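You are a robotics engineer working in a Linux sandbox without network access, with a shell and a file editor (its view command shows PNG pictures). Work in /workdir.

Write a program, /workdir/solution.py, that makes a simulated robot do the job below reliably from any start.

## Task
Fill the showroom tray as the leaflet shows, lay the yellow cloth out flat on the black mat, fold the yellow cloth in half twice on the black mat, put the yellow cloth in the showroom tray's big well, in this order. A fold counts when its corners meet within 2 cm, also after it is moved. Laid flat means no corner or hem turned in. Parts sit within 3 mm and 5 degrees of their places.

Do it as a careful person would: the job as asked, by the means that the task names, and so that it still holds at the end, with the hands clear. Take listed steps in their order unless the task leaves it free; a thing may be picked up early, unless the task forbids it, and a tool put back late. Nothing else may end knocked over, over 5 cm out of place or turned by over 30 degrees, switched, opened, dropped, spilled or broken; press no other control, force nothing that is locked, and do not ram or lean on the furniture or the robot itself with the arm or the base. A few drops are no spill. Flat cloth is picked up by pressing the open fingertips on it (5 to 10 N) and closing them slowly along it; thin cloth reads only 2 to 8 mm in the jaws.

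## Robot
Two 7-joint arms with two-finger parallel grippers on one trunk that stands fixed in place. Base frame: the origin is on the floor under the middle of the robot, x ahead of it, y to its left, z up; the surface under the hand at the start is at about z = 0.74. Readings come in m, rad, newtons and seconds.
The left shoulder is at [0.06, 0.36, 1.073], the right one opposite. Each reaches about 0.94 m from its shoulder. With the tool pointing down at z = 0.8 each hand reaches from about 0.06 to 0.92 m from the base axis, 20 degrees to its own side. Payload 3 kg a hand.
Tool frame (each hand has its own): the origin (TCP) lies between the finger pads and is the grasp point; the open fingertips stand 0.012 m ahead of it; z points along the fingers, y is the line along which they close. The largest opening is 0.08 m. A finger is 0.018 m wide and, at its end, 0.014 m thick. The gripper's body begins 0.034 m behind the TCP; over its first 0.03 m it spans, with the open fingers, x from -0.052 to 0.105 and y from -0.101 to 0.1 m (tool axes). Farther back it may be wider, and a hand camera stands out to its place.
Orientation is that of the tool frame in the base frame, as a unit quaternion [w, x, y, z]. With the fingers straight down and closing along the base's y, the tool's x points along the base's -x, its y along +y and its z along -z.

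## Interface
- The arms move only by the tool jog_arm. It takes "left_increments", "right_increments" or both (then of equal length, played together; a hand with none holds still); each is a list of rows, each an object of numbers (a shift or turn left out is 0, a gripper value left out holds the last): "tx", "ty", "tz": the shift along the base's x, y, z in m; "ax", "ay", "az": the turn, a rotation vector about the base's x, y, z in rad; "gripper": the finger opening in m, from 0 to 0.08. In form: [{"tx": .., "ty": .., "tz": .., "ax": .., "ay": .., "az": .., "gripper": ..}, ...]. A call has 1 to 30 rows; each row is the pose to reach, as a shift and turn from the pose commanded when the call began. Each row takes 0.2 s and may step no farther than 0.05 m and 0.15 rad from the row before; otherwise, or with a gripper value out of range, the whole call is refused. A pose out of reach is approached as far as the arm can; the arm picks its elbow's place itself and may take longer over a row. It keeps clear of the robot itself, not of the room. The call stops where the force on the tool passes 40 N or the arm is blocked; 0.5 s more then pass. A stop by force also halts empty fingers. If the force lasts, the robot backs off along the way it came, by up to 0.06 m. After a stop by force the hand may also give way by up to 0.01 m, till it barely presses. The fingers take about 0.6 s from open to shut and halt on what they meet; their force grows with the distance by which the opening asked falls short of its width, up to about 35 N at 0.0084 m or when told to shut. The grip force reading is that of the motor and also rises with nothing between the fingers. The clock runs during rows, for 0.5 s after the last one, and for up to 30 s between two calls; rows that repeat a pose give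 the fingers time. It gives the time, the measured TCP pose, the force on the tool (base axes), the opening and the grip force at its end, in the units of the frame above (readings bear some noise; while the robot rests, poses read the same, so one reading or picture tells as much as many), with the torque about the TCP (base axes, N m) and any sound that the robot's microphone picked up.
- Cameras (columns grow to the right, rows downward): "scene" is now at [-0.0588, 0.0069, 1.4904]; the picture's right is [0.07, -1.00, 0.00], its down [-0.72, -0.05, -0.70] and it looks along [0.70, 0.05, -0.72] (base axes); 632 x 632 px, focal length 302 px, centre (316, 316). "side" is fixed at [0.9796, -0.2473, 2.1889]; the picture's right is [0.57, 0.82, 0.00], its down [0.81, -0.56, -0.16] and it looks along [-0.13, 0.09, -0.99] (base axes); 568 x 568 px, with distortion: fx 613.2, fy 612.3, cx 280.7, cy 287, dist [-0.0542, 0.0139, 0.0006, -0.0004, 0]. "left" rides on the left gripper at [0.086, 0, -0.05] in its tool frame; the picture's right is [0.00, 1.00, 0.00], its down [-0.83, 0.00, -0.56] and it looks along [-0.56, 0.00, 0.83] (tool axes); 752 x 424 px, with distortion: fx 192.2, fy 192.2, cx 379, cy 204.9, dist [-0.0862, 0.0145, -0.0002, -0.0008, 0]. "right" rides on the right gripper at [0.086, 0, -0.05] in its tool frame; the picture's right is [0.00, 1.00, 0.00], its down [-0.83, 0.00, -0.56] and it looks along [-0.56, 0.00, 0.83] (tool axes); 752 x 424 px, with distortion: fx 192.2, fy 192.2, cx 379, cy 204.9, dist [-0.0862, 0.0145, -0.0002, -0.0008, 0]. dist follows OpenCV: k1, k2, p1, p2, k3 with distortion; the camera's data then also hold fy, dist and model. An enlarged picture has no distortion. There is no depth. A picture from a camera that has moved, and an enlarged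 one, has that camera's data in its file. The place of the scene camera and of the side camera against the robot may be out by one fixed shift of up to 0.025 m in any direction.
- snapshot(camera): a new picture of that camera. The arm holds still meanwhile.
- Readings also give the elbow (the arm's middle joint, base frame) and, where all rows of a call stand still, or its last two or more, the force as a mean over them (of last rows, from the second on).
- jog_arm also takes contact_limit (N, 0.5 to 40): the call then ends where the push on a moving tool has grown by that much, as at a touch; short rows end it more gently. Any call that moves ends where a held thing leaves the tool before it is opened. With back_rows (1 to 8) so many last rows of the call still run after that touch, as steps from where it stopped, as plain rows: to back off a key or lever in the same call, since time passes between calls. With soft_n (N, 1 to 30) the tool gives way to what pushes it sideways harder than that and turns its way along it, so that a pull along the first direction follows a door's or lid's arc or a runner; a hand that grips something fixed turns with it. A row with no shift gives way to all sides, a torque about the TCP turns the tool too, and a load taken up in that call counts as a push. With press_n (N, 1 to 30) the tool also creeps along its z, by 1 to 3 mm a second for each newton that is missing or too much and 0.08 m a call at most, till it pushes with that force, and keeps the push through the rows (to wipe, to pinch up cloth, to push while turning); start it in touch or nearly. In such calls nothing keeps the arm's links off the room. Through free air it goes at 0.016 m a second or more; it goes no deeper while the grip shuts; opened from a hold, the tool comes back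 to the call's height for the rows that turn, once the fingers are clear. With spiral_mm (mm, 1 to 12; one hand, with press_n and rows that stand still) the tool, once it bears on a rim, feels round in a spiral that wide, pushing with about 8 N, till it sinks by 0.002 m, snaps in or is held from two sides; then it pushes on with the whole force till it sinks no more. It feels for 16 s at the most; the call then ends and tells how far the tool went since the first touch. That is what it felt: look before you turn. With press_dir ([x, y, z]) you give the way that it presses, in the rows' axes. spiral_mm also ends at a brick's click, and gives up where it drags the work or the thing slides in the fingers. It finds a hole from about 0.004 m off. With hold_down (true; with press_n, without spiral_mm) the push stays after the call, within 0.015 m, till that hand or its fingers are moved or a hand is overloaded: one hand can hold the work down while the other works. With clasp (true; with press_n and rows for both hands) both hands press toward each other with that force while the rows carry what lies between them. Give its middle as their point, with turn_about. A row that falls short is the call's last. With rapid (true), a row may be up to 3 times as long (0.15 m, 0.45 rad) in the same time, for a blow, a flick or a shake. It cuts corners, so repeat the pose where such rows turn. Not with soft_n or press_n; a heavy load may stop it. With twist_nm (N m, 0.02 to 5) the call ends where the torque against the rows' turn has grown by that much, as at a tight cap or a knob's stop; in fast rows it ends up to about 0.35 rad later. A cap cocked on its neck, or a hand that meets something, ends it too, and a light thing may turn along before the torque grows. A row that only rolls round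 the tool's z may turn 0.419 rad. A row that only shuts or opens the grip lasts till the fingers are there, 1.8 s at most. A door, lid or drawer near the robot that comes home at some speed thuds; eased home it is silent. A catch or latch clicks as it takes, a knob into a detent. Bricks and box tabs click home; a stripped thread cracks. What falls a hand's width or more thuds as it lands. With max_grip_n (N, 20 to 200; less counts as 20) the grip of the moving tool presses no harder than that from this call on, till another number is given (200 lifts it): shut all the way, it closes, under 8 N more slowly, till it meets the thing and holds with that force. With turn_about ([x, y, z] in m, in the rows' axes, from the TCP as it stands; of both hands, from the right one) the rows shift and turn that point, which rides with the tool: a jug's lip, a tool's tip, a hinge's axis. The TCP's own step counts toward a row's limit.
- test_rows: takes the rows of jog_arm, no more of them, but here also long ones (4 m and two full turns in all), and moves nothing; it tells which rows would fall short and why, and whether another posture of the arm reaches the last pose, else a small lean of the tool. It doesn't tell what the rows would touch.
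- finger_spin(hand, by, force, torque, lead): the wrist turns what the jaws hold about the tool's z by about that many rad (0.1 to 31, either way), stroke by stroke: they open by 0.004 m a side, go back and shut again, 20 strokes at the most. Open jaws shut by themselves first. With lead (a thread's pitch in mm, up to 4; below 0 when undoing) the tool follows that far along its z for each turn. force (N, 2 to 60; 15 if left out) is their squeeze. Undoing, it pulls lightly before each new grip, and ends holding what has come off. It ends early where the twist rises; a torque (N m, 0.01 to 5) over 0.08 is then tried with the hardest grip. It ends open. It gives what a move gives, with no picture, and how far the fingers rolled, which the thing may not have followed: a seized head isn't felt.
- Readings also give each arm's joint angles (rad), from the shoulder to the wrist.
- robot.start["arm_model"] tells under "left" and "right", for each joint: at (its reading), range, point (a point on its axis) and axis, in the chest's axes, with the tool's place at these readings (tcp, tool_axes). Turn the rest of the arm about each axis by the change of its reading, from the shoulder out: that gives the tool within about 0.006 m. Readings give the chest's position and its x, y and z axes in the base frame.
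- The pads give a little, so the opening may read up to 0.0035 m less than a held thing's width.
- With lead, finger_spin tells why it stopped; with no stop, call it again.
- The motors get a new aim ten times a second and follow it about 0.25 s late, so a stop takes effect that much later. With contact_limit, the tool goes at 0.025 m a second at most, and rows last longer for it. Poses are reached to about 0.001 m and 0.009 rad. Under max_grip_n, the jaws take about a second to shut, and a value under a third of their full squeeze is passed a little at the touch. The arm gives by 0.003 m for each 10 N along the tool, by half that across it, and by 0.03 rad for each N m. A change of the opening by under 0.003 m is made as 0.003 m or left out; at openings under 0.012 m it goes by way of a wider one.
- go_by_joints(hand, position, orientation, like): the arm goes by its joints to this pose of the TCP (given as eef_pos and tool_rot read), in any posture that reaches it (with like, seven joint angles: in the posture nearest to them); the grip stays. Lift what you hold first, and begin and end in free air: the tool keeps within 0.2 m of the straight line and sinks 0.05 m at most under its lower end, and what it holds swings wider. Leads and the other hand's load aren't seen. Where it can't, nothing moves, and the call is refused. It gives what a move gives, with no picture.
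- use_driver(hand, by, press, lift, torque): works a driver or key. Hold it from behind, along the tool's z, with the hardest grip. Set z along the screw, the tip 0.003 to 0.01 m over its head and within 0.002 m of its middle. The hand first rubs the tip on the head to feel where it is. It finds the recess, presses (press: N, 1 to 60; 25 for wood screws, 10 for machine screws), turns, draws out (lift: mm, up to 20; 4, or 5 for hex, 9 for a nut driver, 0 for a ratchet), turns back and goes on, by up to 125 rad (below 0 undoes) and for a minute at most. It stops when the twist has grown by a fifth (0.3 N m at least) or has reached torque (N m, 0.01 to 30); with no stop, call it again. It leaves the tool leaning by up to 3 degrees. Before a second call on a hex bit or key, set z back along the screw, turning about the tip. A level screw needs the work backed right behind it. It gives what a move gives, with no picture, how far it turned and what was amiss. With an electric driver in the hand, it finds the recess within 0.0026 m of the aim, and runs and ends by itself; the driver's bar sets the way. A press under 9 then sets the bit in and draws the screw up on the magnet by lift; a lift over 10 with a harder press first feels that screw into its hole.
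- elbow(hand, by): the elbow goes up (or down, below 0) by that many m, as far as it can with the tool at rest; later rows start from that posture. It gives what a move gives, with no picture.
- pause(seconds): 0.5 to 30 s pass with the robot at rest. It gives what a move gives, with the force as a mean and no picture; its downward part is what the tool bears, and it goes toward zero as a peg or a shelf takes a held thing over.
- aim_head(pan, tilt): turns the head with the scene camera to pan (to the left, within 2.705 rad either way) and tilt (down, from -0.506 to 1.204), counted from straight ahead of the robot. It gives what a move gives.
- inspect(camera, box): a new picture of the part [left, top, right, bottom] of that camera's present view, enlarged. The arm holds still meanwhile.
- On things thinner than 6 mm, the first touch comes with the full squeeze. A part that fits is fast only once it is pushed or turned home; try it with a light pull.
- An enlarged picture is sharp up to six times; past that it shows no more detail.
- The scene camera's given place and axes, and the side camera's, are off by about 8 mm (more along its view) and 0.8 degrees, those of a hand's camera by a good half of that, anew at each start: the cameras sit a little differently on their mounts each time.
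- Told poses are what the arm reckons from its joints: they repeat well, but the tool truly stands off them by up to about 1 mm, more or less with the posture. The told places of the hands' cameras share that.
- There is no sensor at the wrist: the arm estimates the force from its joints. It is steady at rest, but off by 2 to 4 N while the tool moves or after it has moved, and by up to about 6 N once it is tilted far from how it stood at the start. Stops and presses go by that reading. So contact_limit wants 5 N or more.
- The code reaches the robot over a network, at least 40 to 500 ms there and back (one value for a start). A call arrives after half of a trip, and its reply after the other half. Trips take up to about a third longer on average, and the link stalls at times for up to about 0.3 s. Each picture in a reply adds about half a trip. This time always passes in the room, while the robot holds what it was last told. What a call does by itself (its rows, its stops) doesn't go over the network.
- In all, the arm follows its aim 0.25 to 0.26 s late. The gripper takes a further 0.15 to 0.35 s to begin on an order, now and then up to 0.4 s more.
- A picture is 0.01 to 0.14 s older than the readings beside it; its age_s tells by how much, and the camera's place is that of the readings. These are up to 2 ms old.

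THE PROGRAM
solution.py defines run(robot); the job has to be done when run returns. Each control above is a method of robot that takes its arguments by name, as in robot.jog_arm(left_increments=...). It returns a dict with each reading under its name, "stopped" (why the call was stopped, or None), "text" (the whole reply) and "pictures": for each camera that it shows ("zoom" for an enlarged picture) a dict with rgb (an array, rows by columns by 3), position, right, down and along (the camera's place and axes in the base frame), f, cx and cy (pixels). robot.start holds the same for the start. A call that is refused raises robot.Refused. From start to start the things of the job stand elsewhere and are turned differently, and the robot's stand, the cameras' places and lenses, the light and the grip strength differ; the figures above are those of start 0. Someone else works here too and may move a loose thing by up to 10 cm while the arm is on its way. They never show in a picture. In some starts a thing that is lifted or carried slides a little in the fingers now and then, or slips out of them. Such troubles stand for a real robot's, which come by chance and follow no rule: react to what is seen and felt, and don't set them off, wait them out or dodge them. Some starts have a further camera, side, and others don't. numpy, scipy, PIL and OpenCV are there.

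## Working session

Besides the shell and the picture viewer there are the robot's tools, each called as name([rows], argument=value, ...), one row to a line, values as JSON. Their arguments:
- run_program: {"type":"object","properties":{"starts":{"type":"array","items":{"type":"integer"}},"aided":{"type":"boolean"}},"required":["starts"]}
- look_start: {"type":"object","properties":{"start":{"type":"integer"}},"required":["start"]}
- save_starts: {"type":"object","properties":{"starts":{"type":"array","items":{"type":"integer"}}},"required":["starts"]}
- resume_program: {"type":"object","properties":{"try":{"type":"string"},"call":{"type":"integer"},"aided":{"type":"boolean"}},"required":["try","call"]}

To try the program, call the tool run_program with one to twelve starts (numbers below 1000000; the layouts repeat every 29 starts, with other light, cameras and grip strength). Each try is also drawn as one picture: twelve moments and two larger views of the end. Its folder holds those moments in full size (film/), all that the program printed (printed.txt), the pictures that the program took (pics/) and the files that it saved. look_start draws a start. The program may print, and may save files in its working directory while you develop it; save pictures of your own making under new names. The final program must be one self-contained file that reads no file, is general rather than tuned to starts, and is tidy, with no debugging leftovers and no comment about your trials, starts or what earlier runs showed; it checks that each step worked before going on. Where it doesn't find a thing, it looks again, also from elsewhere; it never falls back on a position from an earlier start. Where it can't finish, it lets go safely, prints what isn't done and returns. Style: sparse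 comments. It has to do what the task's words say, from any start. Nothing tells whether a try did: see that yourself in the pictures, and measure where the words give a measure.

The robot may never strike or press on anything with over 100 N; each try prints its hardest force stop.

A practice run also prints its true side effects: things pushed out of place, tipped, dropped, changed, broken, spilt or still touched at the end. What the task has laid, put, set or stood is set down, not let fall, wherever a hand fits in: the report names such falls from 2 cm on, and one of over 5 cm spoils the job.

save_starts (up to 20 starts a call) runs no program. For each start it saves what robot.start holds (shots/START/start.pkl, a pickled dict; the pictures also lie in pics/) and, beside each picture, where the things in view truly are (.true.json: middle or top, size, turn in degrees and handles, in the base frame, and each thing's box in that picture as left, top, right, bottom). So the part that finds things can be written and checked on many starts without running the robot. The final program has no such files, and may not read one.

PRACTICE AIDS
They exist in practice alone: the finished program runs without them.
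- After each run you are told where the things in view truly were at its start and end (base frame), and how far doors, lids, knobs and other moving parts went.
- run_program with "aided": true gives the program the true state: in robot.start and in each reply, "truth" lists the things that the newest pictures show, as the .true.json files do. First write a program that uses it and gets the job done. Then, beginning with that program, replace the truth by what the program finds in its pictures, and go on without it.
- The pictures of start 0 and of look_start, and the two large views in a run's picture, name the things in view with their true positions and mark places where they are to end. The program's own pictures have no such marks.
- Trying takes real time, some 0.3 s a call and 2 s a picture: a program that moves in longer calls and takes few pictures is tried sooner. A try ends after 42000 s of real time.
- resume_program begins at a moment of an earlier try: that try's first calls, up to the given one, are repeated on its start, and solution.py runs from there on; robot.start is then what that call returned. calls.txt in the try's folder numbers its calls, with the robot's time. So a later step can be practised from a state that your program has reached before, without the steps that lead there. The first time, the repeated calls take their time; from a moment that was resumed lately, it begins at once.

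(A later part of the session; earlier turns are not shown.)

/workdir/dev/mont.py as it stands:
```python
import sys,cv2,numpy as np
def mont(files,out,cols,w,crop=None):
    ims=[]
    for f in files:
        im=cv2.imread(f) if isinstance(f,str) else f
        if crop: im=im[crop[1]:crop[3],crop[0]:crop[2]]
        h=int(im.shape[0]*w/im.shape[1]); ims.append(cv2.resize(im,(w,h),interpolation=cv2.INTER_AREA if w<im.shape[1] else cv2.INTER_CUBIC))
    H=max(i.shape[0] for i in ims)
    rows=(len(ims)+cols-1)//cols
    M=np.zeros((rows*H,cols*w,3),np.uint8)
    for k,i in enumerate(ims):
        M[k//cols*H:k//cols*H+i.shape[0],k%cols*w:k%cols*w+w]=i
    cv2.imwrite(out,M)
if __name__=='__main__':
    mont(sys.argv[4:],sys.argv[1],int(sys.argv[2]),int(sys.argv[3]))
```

View /workdir/tmp/m1.png

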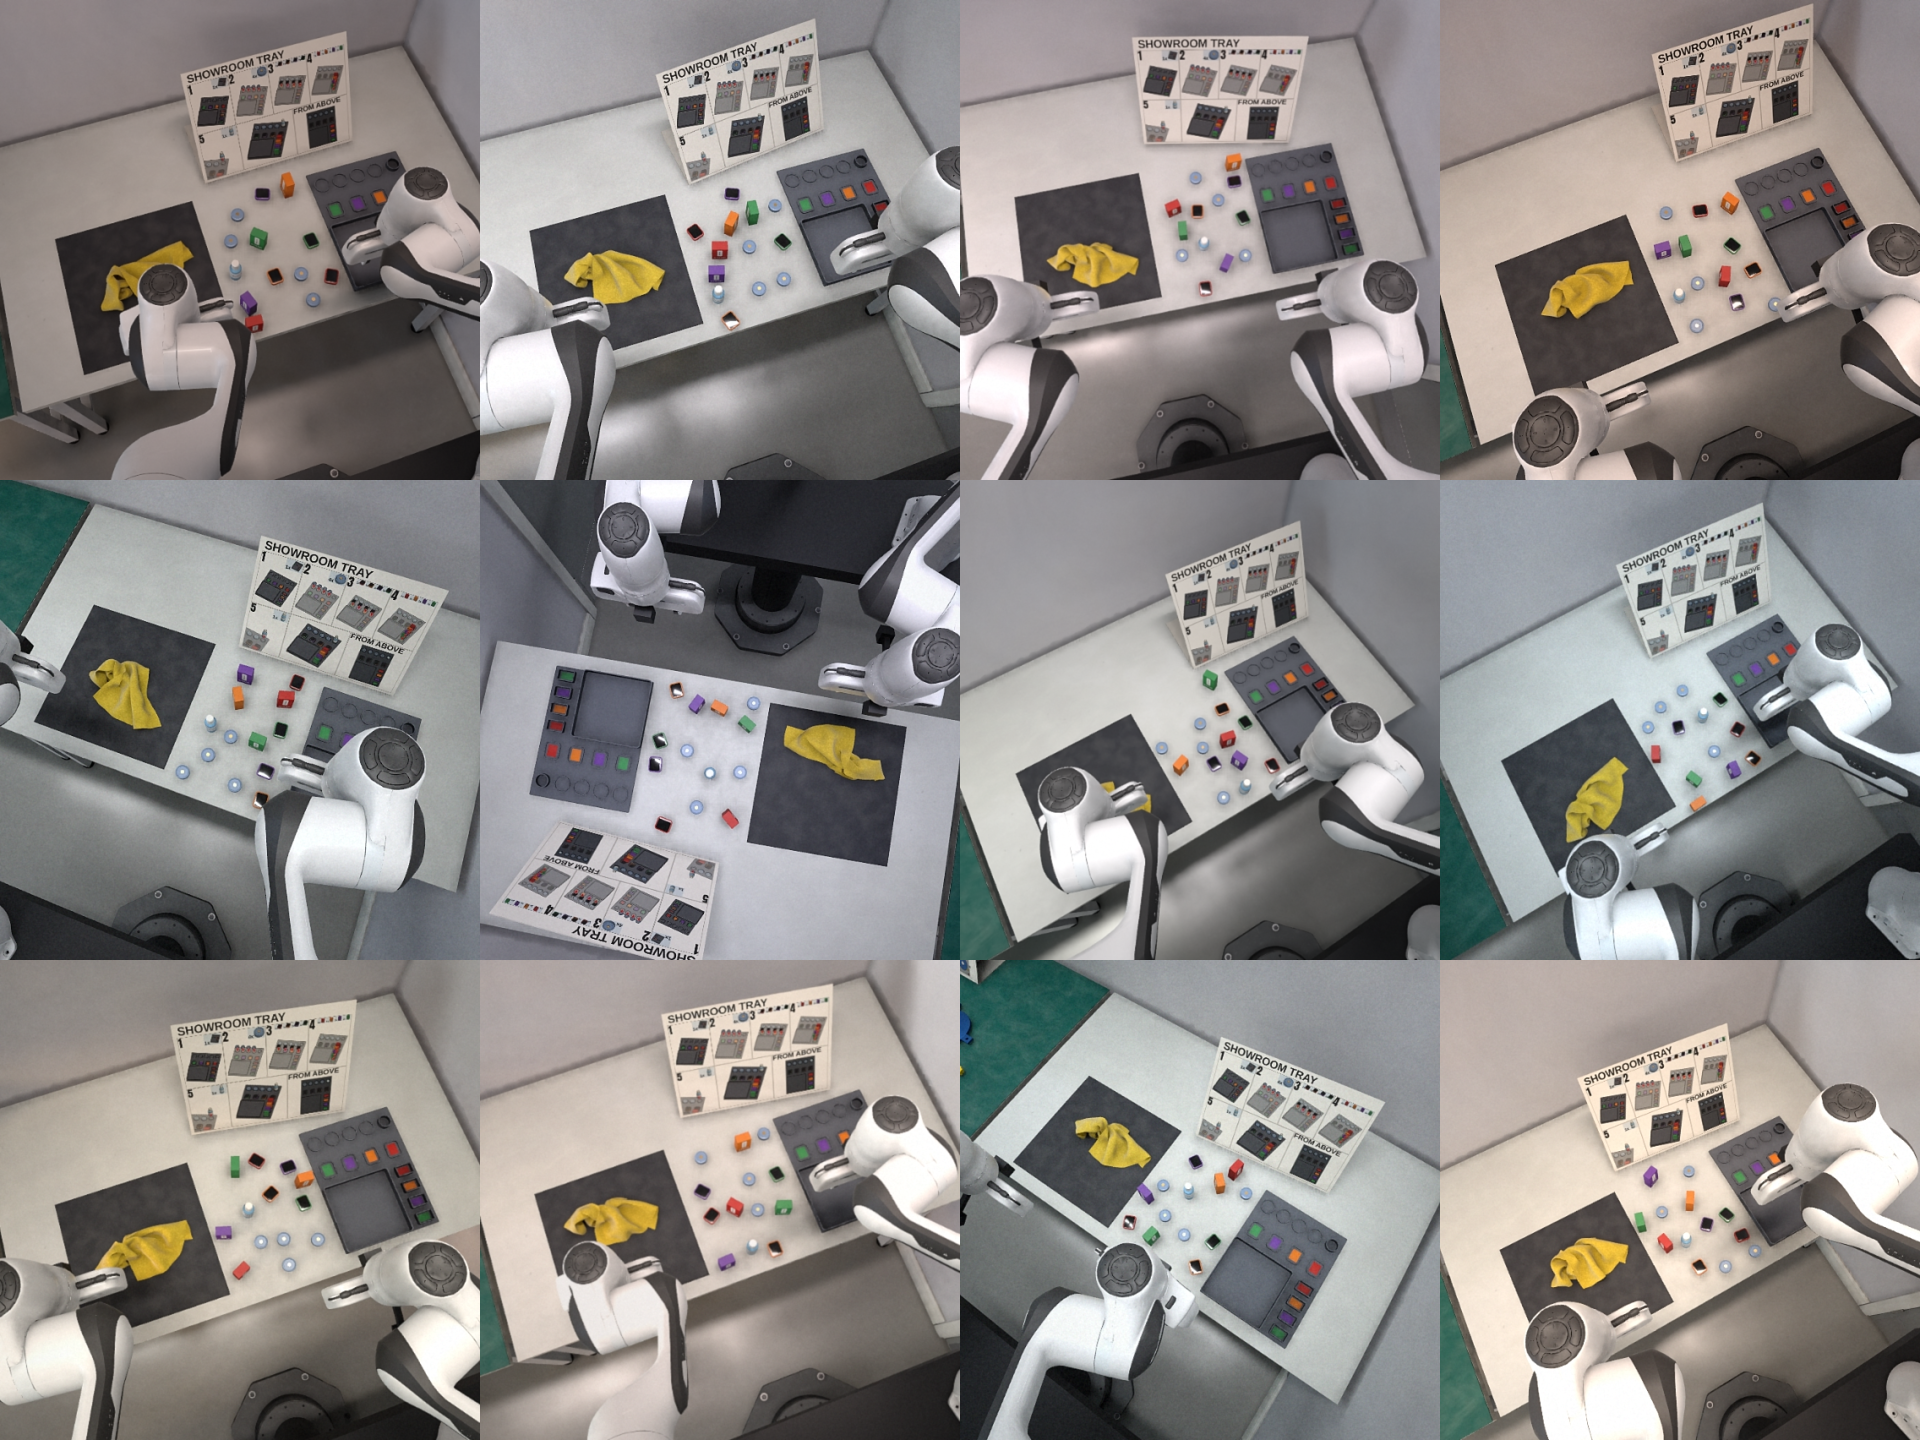

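```bash
cd /workdir; grep -h -E "mat|well" tmp/summ.txt | paste - - | awk '{print NR-1, $0}' | sed 's/None//g'; grep cloth tmp/summ.txt
```

```text
0    black mat (0.73, 0.24, 0.742) [0.36, 0.36] -90.0   	   showroom tray's big well (0.638, -0.335, 0.748) [0.174, 0.17] -90.0   
1    black mat (0.73, 0.29, 0.742) [0.36, 0.36] -90.0   	   showroom tray's big well (0.638, -0.285, 0.748) [0.174, 0.17] -90.0   
2    black mat (0.78, 0.24, 0.742) [0.36, 0.36] -90.0   	   showroom tray's big well (0.688, -0.335, 0.748) [0.174, 0.17] -90.0   
3    black mat (0.78, 0.14, 0.742) [0.36, 0.36] -90.0   	   showroom tray's big well (0.688, -0.435, 0.748) [0.174, 0.17] -90.0   
4    black mat (0.73, 0.24, 0.742) [0.36, 0.36] -90.0   	   showroom tray's big well (0.638, -0.335, 0.748) [0.174, 0.17] -90.0   
5    black mat (0.73, 0.29, 0.742) [0.36, 0.36] -90.0   	   showroom tray's big well (0.638, -0.285, 0.748) [0.174, 0.17] -90.0   
6    black mat (0.73, 0.19, 0.742) [0.36, 0.36] -90.0   	   showroom tray's big well (0.638, -0.385, 0.748) [0.174, 0.17] -90.0   
7    black mat (0.78, 0.19, 0.742) [0.36, 0.36] -90.0   	   showroom tray's big well (0.688, -0.385, 0.748) [0.174, 0.17] -90.0   
8    black mat (0.73, 0.19, 0.742) [0.36, 0.36] -90.0   	   showroom tray's big well (0.638, -0.385, 0.748) [0.174, 0.17] -90.0   
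9    black mat (0.73, 0.24, 0.742) [0.36, 0.36] -90.0   	   showroom tray's big well (0.638, -0.335, 0.748) [0.174, 0.17] -90.0   
10    black mat (0.73, 0.34, 0.742) [0.36, 0.36] -90.0   	   showroom tray's big well (0.638, -0.235, 0.748) [0.174, 0.17] -90.0   
11    black mat (0.73, 0.24, 0.742) [0.36, 0.36] -90.0   	   showroom tray's big well (0.638, -0.335, 0.748) [0.174, 0.17] -90.0   
12    black mat (0.73, 0.24, 0.742) [0.36, 0.36] -90.0   	   showroom tray's big well (0.638, -0.335, 0.748) [0.174, 0.17] -90.0   
13    black mat (0.73, 0.24, 0.742) [0.36, 0.36] -90.0   	   showroom tray's big well (0.638, -0.335, 0.748) [0.174, 0.17] -90.0   
14    black mat (0.73, 0.19, 0.742) [0.36, 0.36] -90.0   	   showroom tray's big well (0.638, -0.385, 0.748) [0.174, 0.17] -90.0   
15    black mat (0.73, 0.34, 0.742) [0.36, 0.36] -90.0   	   showroom tray's big well (0.638, -0.235, 0.748) [0.174, 0.17] -90.0   
16    black mat (0.73, 0.14, 0.742) [0.36, 0.36] -90.0   	   showroom tray's big well (0.638, -0.435, 0.748) [0.174, 0.17] -90.0   
17    black mat (0.73, 0.19, 0.742) [0.36, 0.36] -90.0   	   showroom tray's big well (0.638, -0.385, 0.748) [0.174, 0.17] -90.0   
18    black mat (0.73, 0.24, 0.742) [0.36, 0.36] -90.0   	   showroom tray's big well (0.638, -0.335, 0.748) [0.174, 0.17] -90.0   
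19    black mat (0.73, 0.19, 0.742) [0.36, 0.36] -90.0   	   showroom tray's big well (0.638, -0.385, 0.748) [0.174, 0.17] -90.0   
20    black mat (0.73, 0.29, 0.742) [0.36, 0.36] -90.0   	   showroom tray's big well (0.638, -0.285, 0.748) [0.174, 0.17] -90.0   
21    black mat (0.73, 0.24, 0.742) [0.36, 0.36] -90.0   	   showroom tray's big well (0.638, -0.335, 0.748) [0.174, 0.17] -90.0   
22    black mat (0.73, 0.24, 0.742) [0.36, 0.36] -90.0   	   showroom tray's big well (0.638, -0.335, 0.748) [0.174, 0.17] -90.0   
23    black mat (0.73, 0.34, 0.742) [0.36, 0.36] -90.0   	   showroom tray's big well (0.638, -0.235, 0.748) [0.174, 0.17] -90.0   
24    black mat (0.73, 0.14, 0.742) [0.36, 0.36] -90.0   	   showroom tray's big well (0.638, -0.435, 0.748) [0.174, 0.17] -90.0   
25    black mat (0.73, 0.14, 0.742) [0.36, 0.36] -90.0   	   showroom tray's big well (0.638, -0.435, 0.748) [0.174, 0.17] -90.0   
26    black mat (0.73, 0.24, 0.742) [0.36, 0.36] -90.0   	   showroom tray's big well (0.638, -0.335, 0.748) [0.174, 0.17] -90.0   
27    black mat (0.73, 0.19, 0.742) [0.36, 0.36] -90.0   	   showroom tray's big well (0.638, -0.385, 0.748) [0.174, 0.17] -90.0   
28    black mat (0.73, 0.24, 0.742) [0.36, 0.36] -90.0   	   showroom tray's big well (0.638, -0.335, 0.748) [0.174, 0.17] -90.0   
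   yellow cloth (0.757, 0.263, 0.759) None None None [[0.731, 0.367, 0.743], [0.724, 0.287, 0.743], [0.747, 0.14, 0.743], [0.69, 0.222, 0.756]] 0.25
   yellow cloth (0.74, 0.292, 0.757) None None None [[0.699, 0.39, 0.743], [0.716, 0.303, 0.744], [0.758, 0.149, 0.743], [0.662, 0.289, 0.746]] 0.28
   yellow cloth (0.786, 0.245, 0.761) None None None [[0.817, 0.328, 0.743], [0.79, 0.24, 0.743], [0.709, 0.143, 0.743], [0.723, 0.296, 0.744]] 0.28
   yellow cloth (0.739, 0.133, 0.761) None None None [[0.773, 0.215, 0.743], [0.738, 0.133, 0.743], [0.673, 0.02, 0.743], [0.699, 0.187, 0.745]] 0.25
   yellow cloth (0.761, 0.232, 0.762) None None None [[0.765, 0.32, 0.743], [0.759, 0.231, 0.743], [0.727, 0.109, 0.743], [0.701, 0.264, 0.743]] 0.25
   yellow cloth (0.713, 0.288, 0.758) None None None [[0.732, 0.367, 0.743], [0.719, 0.275, 0.743], [0.65, 0.158, 0.743], [0.661, 0.35, 0.755]] 0.3
   yellow cloth (0.659, 0.204, 0.757) None None None [[0.702, 0.307, 0.743], [0.677, 0.217, 0.742], [0.602, 0.062, 0.743], [0.58, 0.235, 0.747]] 0.28
   yellow cloth (0.75, 0.19, 0.763) None None None [[0.782, 0.283, 0.743], [0.75, 0.196, 0.744], [0.662, 0.105, 0.743], [0.665, 0.169, 0.755]] 0.23
   yellow cloth (0.673, 0.205, 0.76) None None None [[0.641, 0.293, 0.743], [0.652, 0.21, 0.743], [0.705, 0.072, 0.743], [0.593, 0.205, 0.753]] 0.28
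   yellow cloth (0.724, 0.243, 0.76) None None None [[0.724, 0.34, 0.743], [0.71, 0.249, 0.743], [0.711, 0.106, 0.743], [0.654, 0.266, 0.744]] 0.28
   yellow cloth (0.777, 0.354, 0.765) None None None [[0.808, 0.446, 0.743], [0.766, 0.363, 0.743], [0.708, 0.252, 0.743], [0.719, 0.4, 0.745]] 0.25
   yellow cloth (0.765, 0.223, 0.76) None None None [[0.766, 0.321, 0.743], [0.743, 0.246, 0.743], [0.748, 0.087, 0.743], [0.702, 0.25, 0.746]] 0.27
   yellow cloth (0.765, 0.223, 0.76) None None None [[0.764, 0.312, 0.743], [0.74, 0.228, 0.745], [0.705, 0.127, 0.743], [0.696, 0.256, 0.745]] 0.27
   yellow cloth (0.744, 0.268, 0.759) None None None [[0.758, 0.366, 0.743], [0.746, 0.276, 0.742], [0.699, 0.153, 0.743], [0.683, 0.314, 0.746]] 0.27
   yellow cloth (0.736, 0.245, 0.759) None None None [[0.75, 0.33, 0.743], [0.72, 0.248, 0.743], [0.691, 0.119, 0.743], [0.673, 0.286, 0.75]] 0.27
   yellow cloth (0.728, 0.35, 0.76) None None None [[0.74, 0.44, 0.743], [0.725, 0.348, 0.742], [0.663, 0.23, 0.743], [0.685, 0.408, 0.747]] 0.27
   yellow cloth (0.782, 0.144, 0.76) None None None [[0.809, 0.24, 0.743], [0.756, 0.169, 0.743], [0.695, 0.069, 0.743], [0.708, 0.1, 0.743]] 0.22
   yellow cloth (0.728, 0.203, 0.759) None None None [[0.746, 0.3, 0.743], [0.713, 0.228, 0.743], [0.667, 0.086, 0.743], [0.656, 0.227, 0.747]] 0.27
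   yellow cloth (0.774, 0.256, 0.762) None None None [[0.805, 0.35, 0.743], [0.804, 0.256, 0.743], [0.715, 0.13, 0.743], [0.704, 0.281, 0.761]] 0.24
   yellow cloth (0.71, 0.222, 0.761) None None None [[0.738, 0.298, 0.743], [0.691, 0.224, 0.743], [0.661, 0.117, 0.743], [0.657, 0.27, 0.743]] 0.27
   yellow cloth (0.68, 0.281, 0.759) None None None [[0.649, 0.38, 0.743], [0.652, 0.3, 0.745], [0.694, 0.147, 0.743], [0.603, 0.269, 0.747]] 0.27
   yellow cloth (0.678, 0.229, 0.76) None None None [[0.709, 0.329, 0.743], [0.675, 0.242, 0.743], [0.61, 0.116, 0.743], [0.606, 0.24, 0.743]] 0.23
   yellow cloth (0.697, 0.241, 0.76) None None None [[0.687, 0.341, 0.743], [0.678, 0.256, 0.745], [0.68, 0.109, 0.743], [0.628, 0.239, 0.744]] 0.26
   yellow cloth (0.789, 0.355, 0.759) None None None [[0.801, 0.447, 0.743], [0.78, 0.359, 0.743], [0.737, 0.233, 0.743], [0.715, 0.386, 0.748]] 0.29
   yellow cloth (0.781, 0.123, 0.76) None None None [[0.769, 0.218, 0.743], [0.765, 0.137, 0.743], [0.765, 0.001, 0.743], [0.709, 0.136, 0.746]] 0.28
   yellow cloth (0.773, 0.19, 0.761) None None None [[0.734, 0.28, 0.743], [0.747, 0.196, 0.743], [0.785, 0.069, 0.743], [0.702, 0.177, 0.755]] 0.26
   yellow cloth (0.659, 0.226, 0.76) None None None [[0.687, 0.312, 0.743], [0.657, 0.231, 0.743], [0.578, 0.117, 0.743], [0.585, 0.206, 0.771]] 0.22
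   yellow cloth (0.756, 0.193, 0.759) None None None [[0.755, 0.293, 0.743], [0.739, 0.207, 0.744], [0.722, 0.073, 0.743], [0.679, 0.226, 0.748]] 0.29
   yellow cloth (0.769, 0.234, 0.758) None None None [[0.742, 0.334, 0.743], [0.755, 0.248, 0.744], [0.766, 0.098, 0.743], [0.69, 0.224, 0.744]] 0.3
```

```bash
cd /workdir; cat > dev/base.py <<'E'
import numpy as np, cv2, math, pickle
from scipy.spatial.transform import Rotation as Rot

def quat2R(q):
    return Rot.from_quat([q[1], q[2], q[3], q[0]])

DOWN = Rot.from_quat([0, 1, 0, 0])

def down(yaw=0.0, pitch=0.0):
    return Rot.from_rotvec([0, 0, yaw]) * Rot.from_rotvec([0, pitch, 0]) * DOWN

class Bot:
    def __init__(s, robot):
        s.r = robot
        s.last = robot.start
        s.cmd = {h: (np.array(s.last[h + '_eef_pos']), quat2R(s.last[h + '_tool_rot'])) for h in ('left', 'right')}
    def pos(s, h): return np.array(s.last[h + '_eef_pos'])
    def rot(s, h): return quat2R(s.last[h + '_tool_rot'])
    def move(s, tg, step=0.04, grip=None, **kw):
        n = 1
        D = {}
        for h, (p, R) in tg.items():
            p0, R0 = s.pos(h), s.rot(h)
            dp = np.array(p) - p0; dr = (R * R0.inv()).as_rotvec()
            D[h] = dp, dr
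            n = max(n, math.ceil(np.linalg.norm(dp) / step), math.ceil(np.linalg.norm(dr) / 0.14))
        if n > 30:
            s.move({h: (s.pos(h) + D[h][0] / 2, Rot.from_rotvec(D[h][1] / 2) * s.rot(h)) for h in tg}, step, grip, **kw)
            return s.move(tg, step, grip, **kw)
        a = {}
        for h, (dp, dr) in D.items():
            rows = []
            for k in range(1, n + 1):
                v = np.r_[dp, dr] * k / n
                row = dict(zip(('tx', 'ty', 'tz', 'ax', 'ay', 'az'), map(float, v)))
                if grip is not None: row['gripper'] = grip
                rows.append(row)
            a[h + '_increments'] = rows
        s.last = s.r.jog_arm(**a, **kw)
        return s.last
E
cat dev/base.py > solution.py; cat >> solution.py <<'E'

def run(robot):
    b = Bot(robot)
    print(robot.start.keys())
    r = b.move({'right': ([0.75, -0.30, 0.98], down(0, -0.6))})
    print(r.keys(), r['text'], r['pictures'].keys())
    r = robot.snapshot(camera='right'); print(r['text'])
    r = robot.inspect(camera='right', box=[200, 0, 560, 300]); print(r['text'], {k: v for k, v in r['pictures']['zoom'].items() if k != 'rgb'}, r['pictures']['zoom']['rgb'].shape)
    r = b.move({'right': ([0.90, -0.30, 0.95], down(0, -0.6))})
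    print(r['text'])
    robot.snapshot(camera='right')
    robot.inspect(camera='right', box=[200, 0, 560, 300])
    r = b.move({'right': ([0.72, -0.37, 0.90], down(0, 0.5))})
    print(r['text'])
    robot.snapshot(camera='right')
    robot.inspect(camera='right', box=[200, 0, 560, 300])
    r = b.move({'right': ([0.66, -0.08, 0.92], down(0, 0.5)), 'left': ([0.68, 0.26, 0.92], down(0, 0.5))})
    print(r['text'])
    robot.snapshot(camera='right')
    robot.snapshot(camera='left')
    robot.inspect(camera='right', box=[200, 0, 560, 300])
    robot.inspect(camera='left', box=[200, 0, 560, 300])
    r = b.move({'right': ([0.45, -0.55, 1.05], down(0, 0)), 'left': ([0.45, 0.55, 1.05], down(0, 0))})
    robot.snapshot(camera='scene')
    robot.inspect(camera='scene', box=[365, 190, 495, 300])
    robot.inspect(camera='scene', box=[380, 260, 510, 370])
    robot.inspect(camera='scene', box=[200, 260, 330, 370])
    robot.snapshot(camera='side')
E
```

```text
(no output)
```

run_program(starts=[0], aided=true)

```text
start 0: the program ran to its end; ended at 16 s after 20 calls; force stops 0; side effects: none; picture: runs/003_start0/film.png
truly, at the start (base frame, m): small cleaner bottle middle [0.645, -0.198, 0.78], turned -129.0 degrees; round watch charger middle [0.862, -0.05, 0.746], turned 97.0 degrees; green watch head middle [0.747, -0.205, 0.745], turned -100.0 degrees; green strap pack middle [0.697, 0.03, 0.772], turned -19.0 degrees; round watch charger middle [0.663, -0.105, 0.746], turned -9.0 degrees; purple watch head middle [0.725, -0.14, 0.745], turned -1.0 degrees; purple strap pack middle [0.719, -0.044, 0.772], turned -171.0 degrees; round watch charger middle [0.812, 0.021, 0.746], turned 145.0 degrees; orange watch head middle [0.568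, -0.189, 0.745], turned -154.0 degrees; orange strap pack middle [0.785, -0.127, 0.772], turned -156.0 degrees; round watch charger middle [0.634, -0.016, 0.746], turned -162.0 degrees; red watch head middle [0.561, -0.063, 0.745], turned 131.0 degrees; red strap pack middle [0.787, -0.056, 0.772], turned -68.0 degrees; yellow cloth middle [0.757, 0.263, 0.759], its own corners [[0.731, 0.367, 0.743], [0.724, 0.287, 0.743], [0.747, 0.14, 0.743], [0.69, 0.222, 0.756]], 25% lying open; black mat top [0.73, 0.24, 0.742], turned -90.0 degrees; showroom tray's big well top [0.638, -0.335, 0.748], turned -90.0 degrees
truly, at the end (base frame, m): small cleaner bottle middle [0.645, -0.198, 0.78], turned -129.0 degrees; round watch charger middle [0.862, -0.05, 0.746], turned 97.0 degrees; green watch head middle [0.747, -0.205, 0.745], turned -100.0 degrees; green strap pack middle [0.697, 0.03, 0.772], turned -19.0 degrees; round watch charger middle [0.663, -0.105, 0.746], turned -9.0 degrees; purple watch head middle [0.725, -0.14, 0.745], turned -1.0 degrees; purple strap pack middle [0.719, -0.044, 0.772], turned -171.0 degrees; round watch charger middle [0.812, 0.021, 0.746], turned 145.0 degrees; orange watch head middle [0.568, -0.189, 0.745], turned -154.0 degrees; orange strap pack middle [0.785, -0.127, 0.772], turned -156.0 degrees; round watch charger middle [0.634, -0.016, 0.746], turned -162.0 degrees; red watch head middle [0.561, -0.063, 0.745], turned 131.0 degrees; red strap pack middle [0.787, -0.056, 0.772], turned -68.0 degrees; yellow cloth middle [0.757, 0.263, 0.759], its own corners [[0.731, 0.367, 0.743], [0.724, 0.287, 0.743], [0.747, 0.14, 0.743], [0.69, 0.222, 0.756]], 25% lying open; black mat top [0.73, 0.24, 0.742], turned -90.0 degrees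; showroom tray's big well top [0.638, -0.335, 0.748], turned -90.0 degrees
.0, 0.0]
left_ft_force: [0.0, -0.8, 0.9]
left_ft_torque: [0.07, -0.03, 0.03]
left_grip_width: 0.0799
left_grasp_force: 0.2
left_joint angles: [0.18, 0.192, 0.082, 1.927, -0.019, 1.021, 0.271]
left_elbow: [0.1981, 0.3279, 1.3671]
right_eef_pos: [0.899, -0.2998, 0.9503]
right_tool_rot: [0.295, 0.0, 0.955, -0.001]
right_ft_force: [-1.5, -1.8, -0.7]
right_ft_torque: [0.14, -0.37, 0.18]
right_grip_width: 0.0799
right_grasp_force: 0.0
right_joint angles: [0.051, 0.836, 0.026, 1.342, -0.155, 0.37, 0.188]
right_elbow: [0.3491, -0.3428, 1.2239]
right joints allow a turn about the tool's z of: [2.443, -4.189]
chest position: [0.0001, -0.0001, 1.0731]
chest axes: [[1.0, 0.0001, -0.0001], [-0.0001, 1.0, 0.0], [0.0001, 0.0, 1.0]]
head pan, tilt: [0.065, 0.799]
time_s: 7.1
left_eef_pos: [0.6405, 0.2072, 1.0306]
left_tool_rot: [0.001, 0.0, 1.0, 0.0]
left_ft_force: [-0.5, -0.9, 1.8]
left_ft_torque: [0.0, 0.01, 0.11]
left_grip_width: 0.0799
left_grasp_force: 0.0
left_joint angles: [0.18, 0.192, 0.082, 1.927, -0.019, 1.021, 0.271]
left_elbow: [0.1981, 0.3279, 1.3671]
right_eef_pos: [0.7203, -0.3705, 0.9004]
right_tool_rot: [-0.247, 0.003, 0.969, 0.004]
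right_ft_force: [-1.6, 0.9, -0.8]
right_ft_torque: [-0.4, -0.02, 0.16]
right_grip_width: 0.0799
right_grasp_force: 0.1
right_joint angles: [-0.063, 0.897, 0.077, 1.096, -0.052, 1.649, 0.014]
right_elbow: [0.3579, -0.3719, 1.2059]
right joints allow a turn about the tool's z of: [2.269, -3.84]
chest position: [0.0, -0.0001, 1.0731]
chest axes: [[1.0, 0.0, 0.0], [0.0, 1.0, 0.0], [0.0, 0.0, 1.0]]
head pan, tilt: [0.065, 0.799]
time_s: 10.1
left_eef_pos: [0.6804, 0.2605, 0.9201]
left_tool_rot: [-0.247, 0.001, 0.969, -0.001]
left_ft_force: [0.0, -1.6, -0.9]
left_ft_torque: [0.11, 0.07, -0.28]
left_grip_width: 0.0799
left_grasp_force: 0.0
left_joint angles: [0.098, 0.728, 0.056, 1.34, 0.035, 1.567, 0.136]
left_elbow: [0.3301, 0.329, 1.254]
right_eef_pos: [0.6603, -0.0793, 0.9198]
right_tool_rot: [-0.249, -0.001, 0.969, -0.002]
right_ft_force: [0.6, -0.5, -0.6]
right_ft_torque: [-0.33, 0.17, 0.09]
right_grip_width: 0.0799
right_grasp_force: 0.0
right_joint angles: [0.257, 0.853, 0.197, 1.143, 0.045, 1.618, 0.412]
right_elbow: [0.3379, -0.2701, 1.2202]
left joints allow a turn about the tool's z of: [4.189, -2.094]
right joints allow a turn about the tool's z of: [1.745, -4.363]
chest position: [0.0003, 0.0001, 1.0731]
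chest axes: [[1.0, 0.0001, -0.0002], [-0.0001, 1.0, -0.0001], [0.0002, 0.0001, 1.0]]
head pan, tilt: [0.065, 0.799]
```

```bash
cd /workdir; ls runs runs/003_start0 runs/003_start0/*/; cat runs/003_start0/calls.txt; head -c 3500 runs/003_start0/printed.txt
```

```text
runs:
003_start0

runs/003_start0:
calls.txt
film
film.png
pics
printed.txt
solution.py

runs/003_start0/film/:
00_0s.png
01_0s.png
02_7s.png
03_7s.png
04_7s.png
05_15s.png
06_15s.png
07_15s.png
08_15s.png
09_15s.png
10_16s.png
11_16s.png

runs/003_start0/pics/:
000_left.json
000_left.png
000_right.json
000_right.png
000_scene.json
000_scene.png
000_side.json
000_side.png
002_right.json
002_right.png
003_zoom.json
003_zoom.png
005_right.json
005_right.png
006_zoom.json
006_zoom.png
009_right.json
009_right.png
010_zoom.json
010_zoom.png
012_right.json
012_right.png
013_left.json
013_left.png
014_zoom.json
014_zoom.png
015_zoom.json
015_zoom.png
018_scene.json
018_scene.png
019_zoom.json
019_zoom.png
020_zoom.json
020_zoom.png
021_zoom.json
021_zoom.png
022_side.json
022_side.png
1 1.8 s jog_arm
2 2.0 s snapshot
3 2.3 s inspect
4 4.0 s jog_arm
5 4.2 s snapshot
6 4.5 s inspect
7 7.1 s jog_arm
8 7.3 s snapshot
9 7.6 s inspect
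10 10.1 s jog_arm
11 10.2 s snapshot
12 10.6 s snapshot
13 10.8 s inspect
14 11.1 s inspect
15 14.7 s jog_arm
16 14.9 s snapshot
17 15.2 s inspect
18 15.5 s inspect
19 15.8 s inspect
20 16.1 s snapshot
dict_keys(['stopped', 'text', 'time_s', 'left_eef_pos', 'left_tool_rot', 'left_ft_force', 'left_ft_torque', 'left_grip_width', 'left_grasp_force', 'left_joint angles', 'left_elbow', 'right_eef_pos', 'right_tool_rot', 'right_ft_force', 'right_ft_torque', 'right_grip_width', 'right_grasp_force', 'right_joint angles', 'right_elbow', 'chest position', 'chest axes', 'head pan, tilt', 'truth', 'pictures', 'arm_model'])
dict_keys(['stopped', 'text', 'time_s', 'left_eef_pos', 'left_tool_rot', 'left_ft_force', 'left_ft_torque', 'left_grip_width', 'left_grasp_force', 'left_joint angles', 'left_elbow', 'right_eef_pos', 'right_tool_rot', 'right_ft_force', 'right_ft_torque', 'right_grip_width', 'right_grasp_force', 'right_joint angles', 'right_elbow', "right joints allow a turn about the tool's z of", 'chest position', 'chest axes', 'head pan, tilt', 'truth', 'pictures']) time_s: 1.8
left_eef_pos: [0.6405, 0.2073, 1.0306]
left_tool_rot: [0.001, -0.001, 1.0, 0.0]
left_ft_force: [-0.9, -1.1, 1.5]
left_ft_torque: [0.03, -0.08, -0.14]
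left_grip_width: 0.0799
left_grasp_force: 0.0
left_joint angles: [0.18, 0.194, 0.082, 1.927, -0.019, 1.021, 0.271]
left_elbow: [0.1981, 0.3279, 1.3671]
right_eef_pos: [0.7506, -0.3002, 0.9796]
right_tool_rot: [0.296, 0.0, 0.955, -0.001]
right_ft_force: [-0.2, 0.3, -1.2]
right_ft_torque: [0.06, -0.22, 0.1]
right_grip_width: 0.0799
right_grasp_force: 0.0
right_joint angles: [0.113, 0.368, -0.047, 2.058, -0.225, 0.12, 0.29]
right_elbow: [0.25, -0.342, 1.3379]
right joints allow a turn about the tool's z of: [2.793, -4.538]
chest position: [0.0001, -0.0001, 1.0731]
chest axes: [[1.0, 0.0, 0.0], [0.0, 1.0, 0.0], [0.0, 0.0, 1.0]]
head pan, tilt: [0.065, 0.799] dict_keys([])
taken
1.24 times; it has an f, cx and cy of its own {'position': array([ 0.6512, -0.3015,  0.9719]), 'right': array([ 0.0011,  1.    , -0.003 ]), 'down': array([0.3632, 0.0024, 0.9318]), 'along': array([ 0.9318, -0.0022, -0.3632]), 'f': 237.9, 'cx': 373.3, 'cy': 290.6, 'age_s': 0.022} (421, 752, 3)
time_s: 4.0
left_eef_pos: [0.6406, 0.2074, 1.0306]
left_tool_rot: [0.001, -0.001, 1.0, 0.0]
left_ft_force: [0.0, -0.8, 0.9]
left_ft_torque: [0.07, -0.03, 0.03]
left_grip_width: 0.0799
left_grasp_force: 0.2
left_joint angles: [0.18, 0.192, 0.082, 1.927, -0.019, 1.021, 0.271]
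left_elbow: [0.1981, 0.3279, 1.3671]
right_eef_pos: [0.899, -0.2998, 0.9503]
right_tool_rot: [0.295, 0.0, 0.955, -0.001]
right_ft_force: [-1.5, -1.8, -0.7]
right_ft_torque: [0.14, -0.37, 0.18]
right_grip_width: 0.0799
right_grasp_force: 0.0
right_joint angles: [0.051, 0.836, 0.026, 1.342, -0.155, 0.37, 0.188]
right_elbow: [0.3491, -0.3428, 1.2239]
right joints allow a turn about the tool's z of: [2.443, -4.189]
chest position: [0.0001, -0.0001, 1.0731]
chest axes: [[1.0, 0.0001, -0.0001], [-0.0001, 1.0, 0.0], [0.0001, 0.0, 1.0]]
head pan, tilt: [0.065, 0.799]
time_s: 7.1
left_eef_pos: [0.6405, 0.2072, 1.0306]
left_tool_rot: [0.001, 0.0, 1.0, 0.0]
left_ft_force: [-0.5, -0.9, 1.8]
left_ft_torque: [0.0, 0.01, 0.11]
left_grip_width: 0.0799
left_grasp_force: 0.0
left_joint angles: [0.18, 0.192, 0.082, 1.927, -0.019, 1.021, 0.271]
left_elbow: [0.1981, 0.3279, 1.3671]
right_eef_pos: [0.7203, -0.3705, 0.9004]
right_tool_rot: [-0.247, 0.003, 0.969, 0.004]
right_ft_force: [-1.6, 0.9, -0.8]
right_ft_torque: [-0.4, -0.02, 0.16]
right_grip_width: 0.0799
right_grasp_force: 0.1
right_joint angles: [-0.063, 0.897, 0.077, 1.096, -0.052, 1.649, 0.014]
right_elbow: [0.3579, -0.3719, 1.2059]
right joints allow a tu
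```

View /workdir/runs/003_start0/film.png

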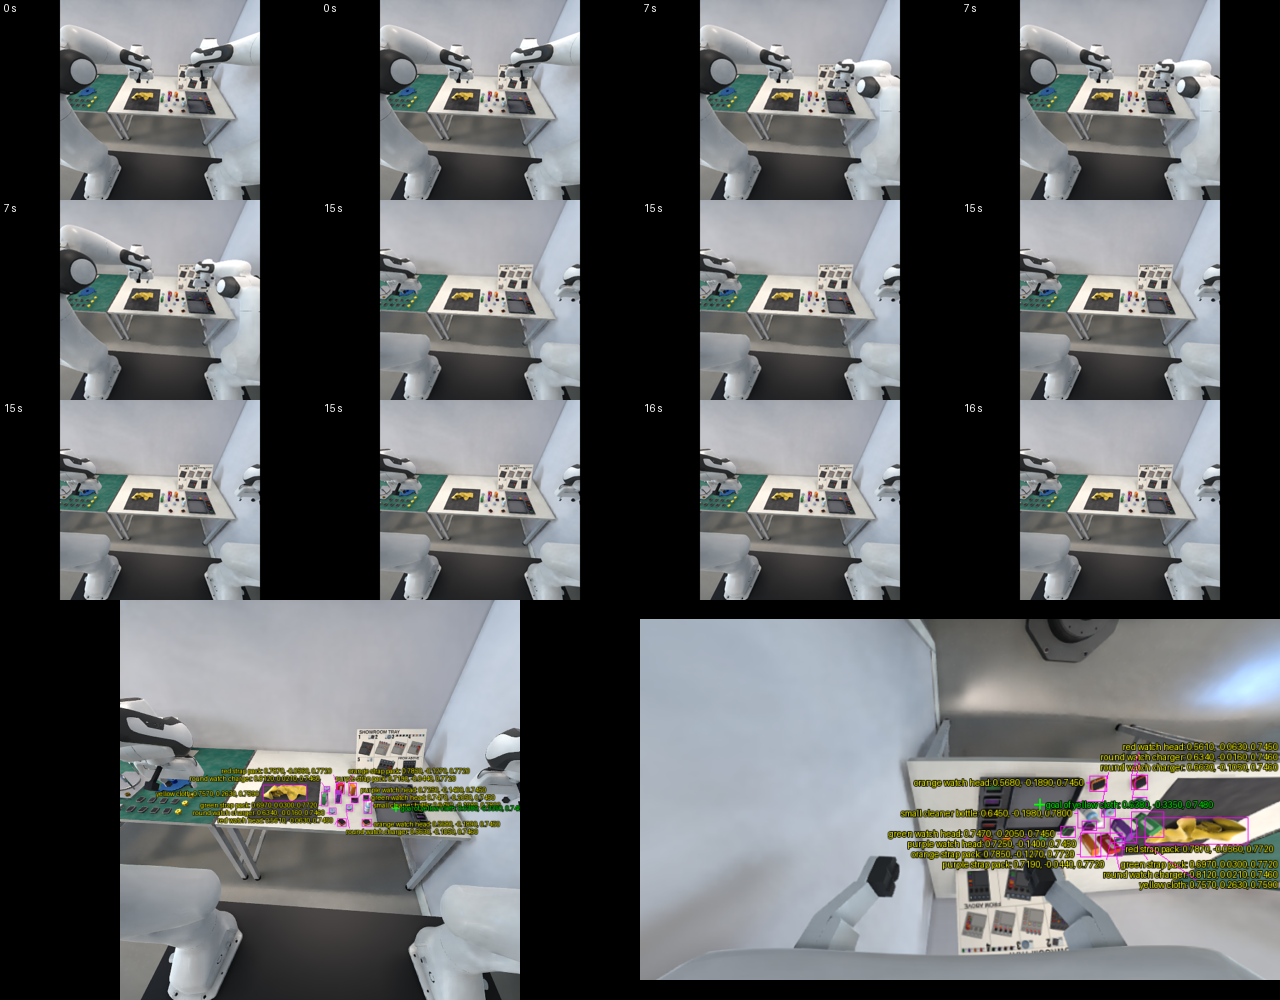

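View /workdir/runs/003_start0/pics/019_zoom.png

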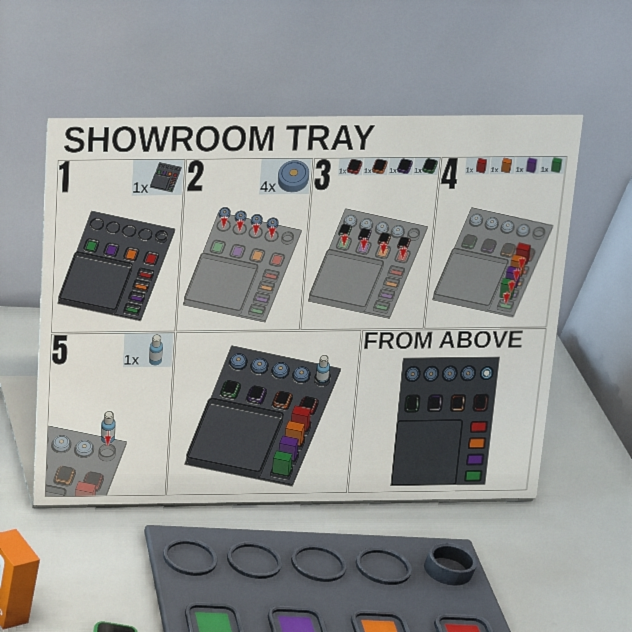

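```bash
cd /workdir; P=runs/003_start0/pics; python3 dev/mont.py tmp/m1.png 2 940 $P/005_right.png $P/006_zoom.png $P/009_right.png $P/010_zoom.png $P/012_right.png $P/013_left.png; python3 dev/mont.py tmp/m2.png 2 700 $P/020_zoom.png $P/021_zoom.png
```

```text
(no output)
```

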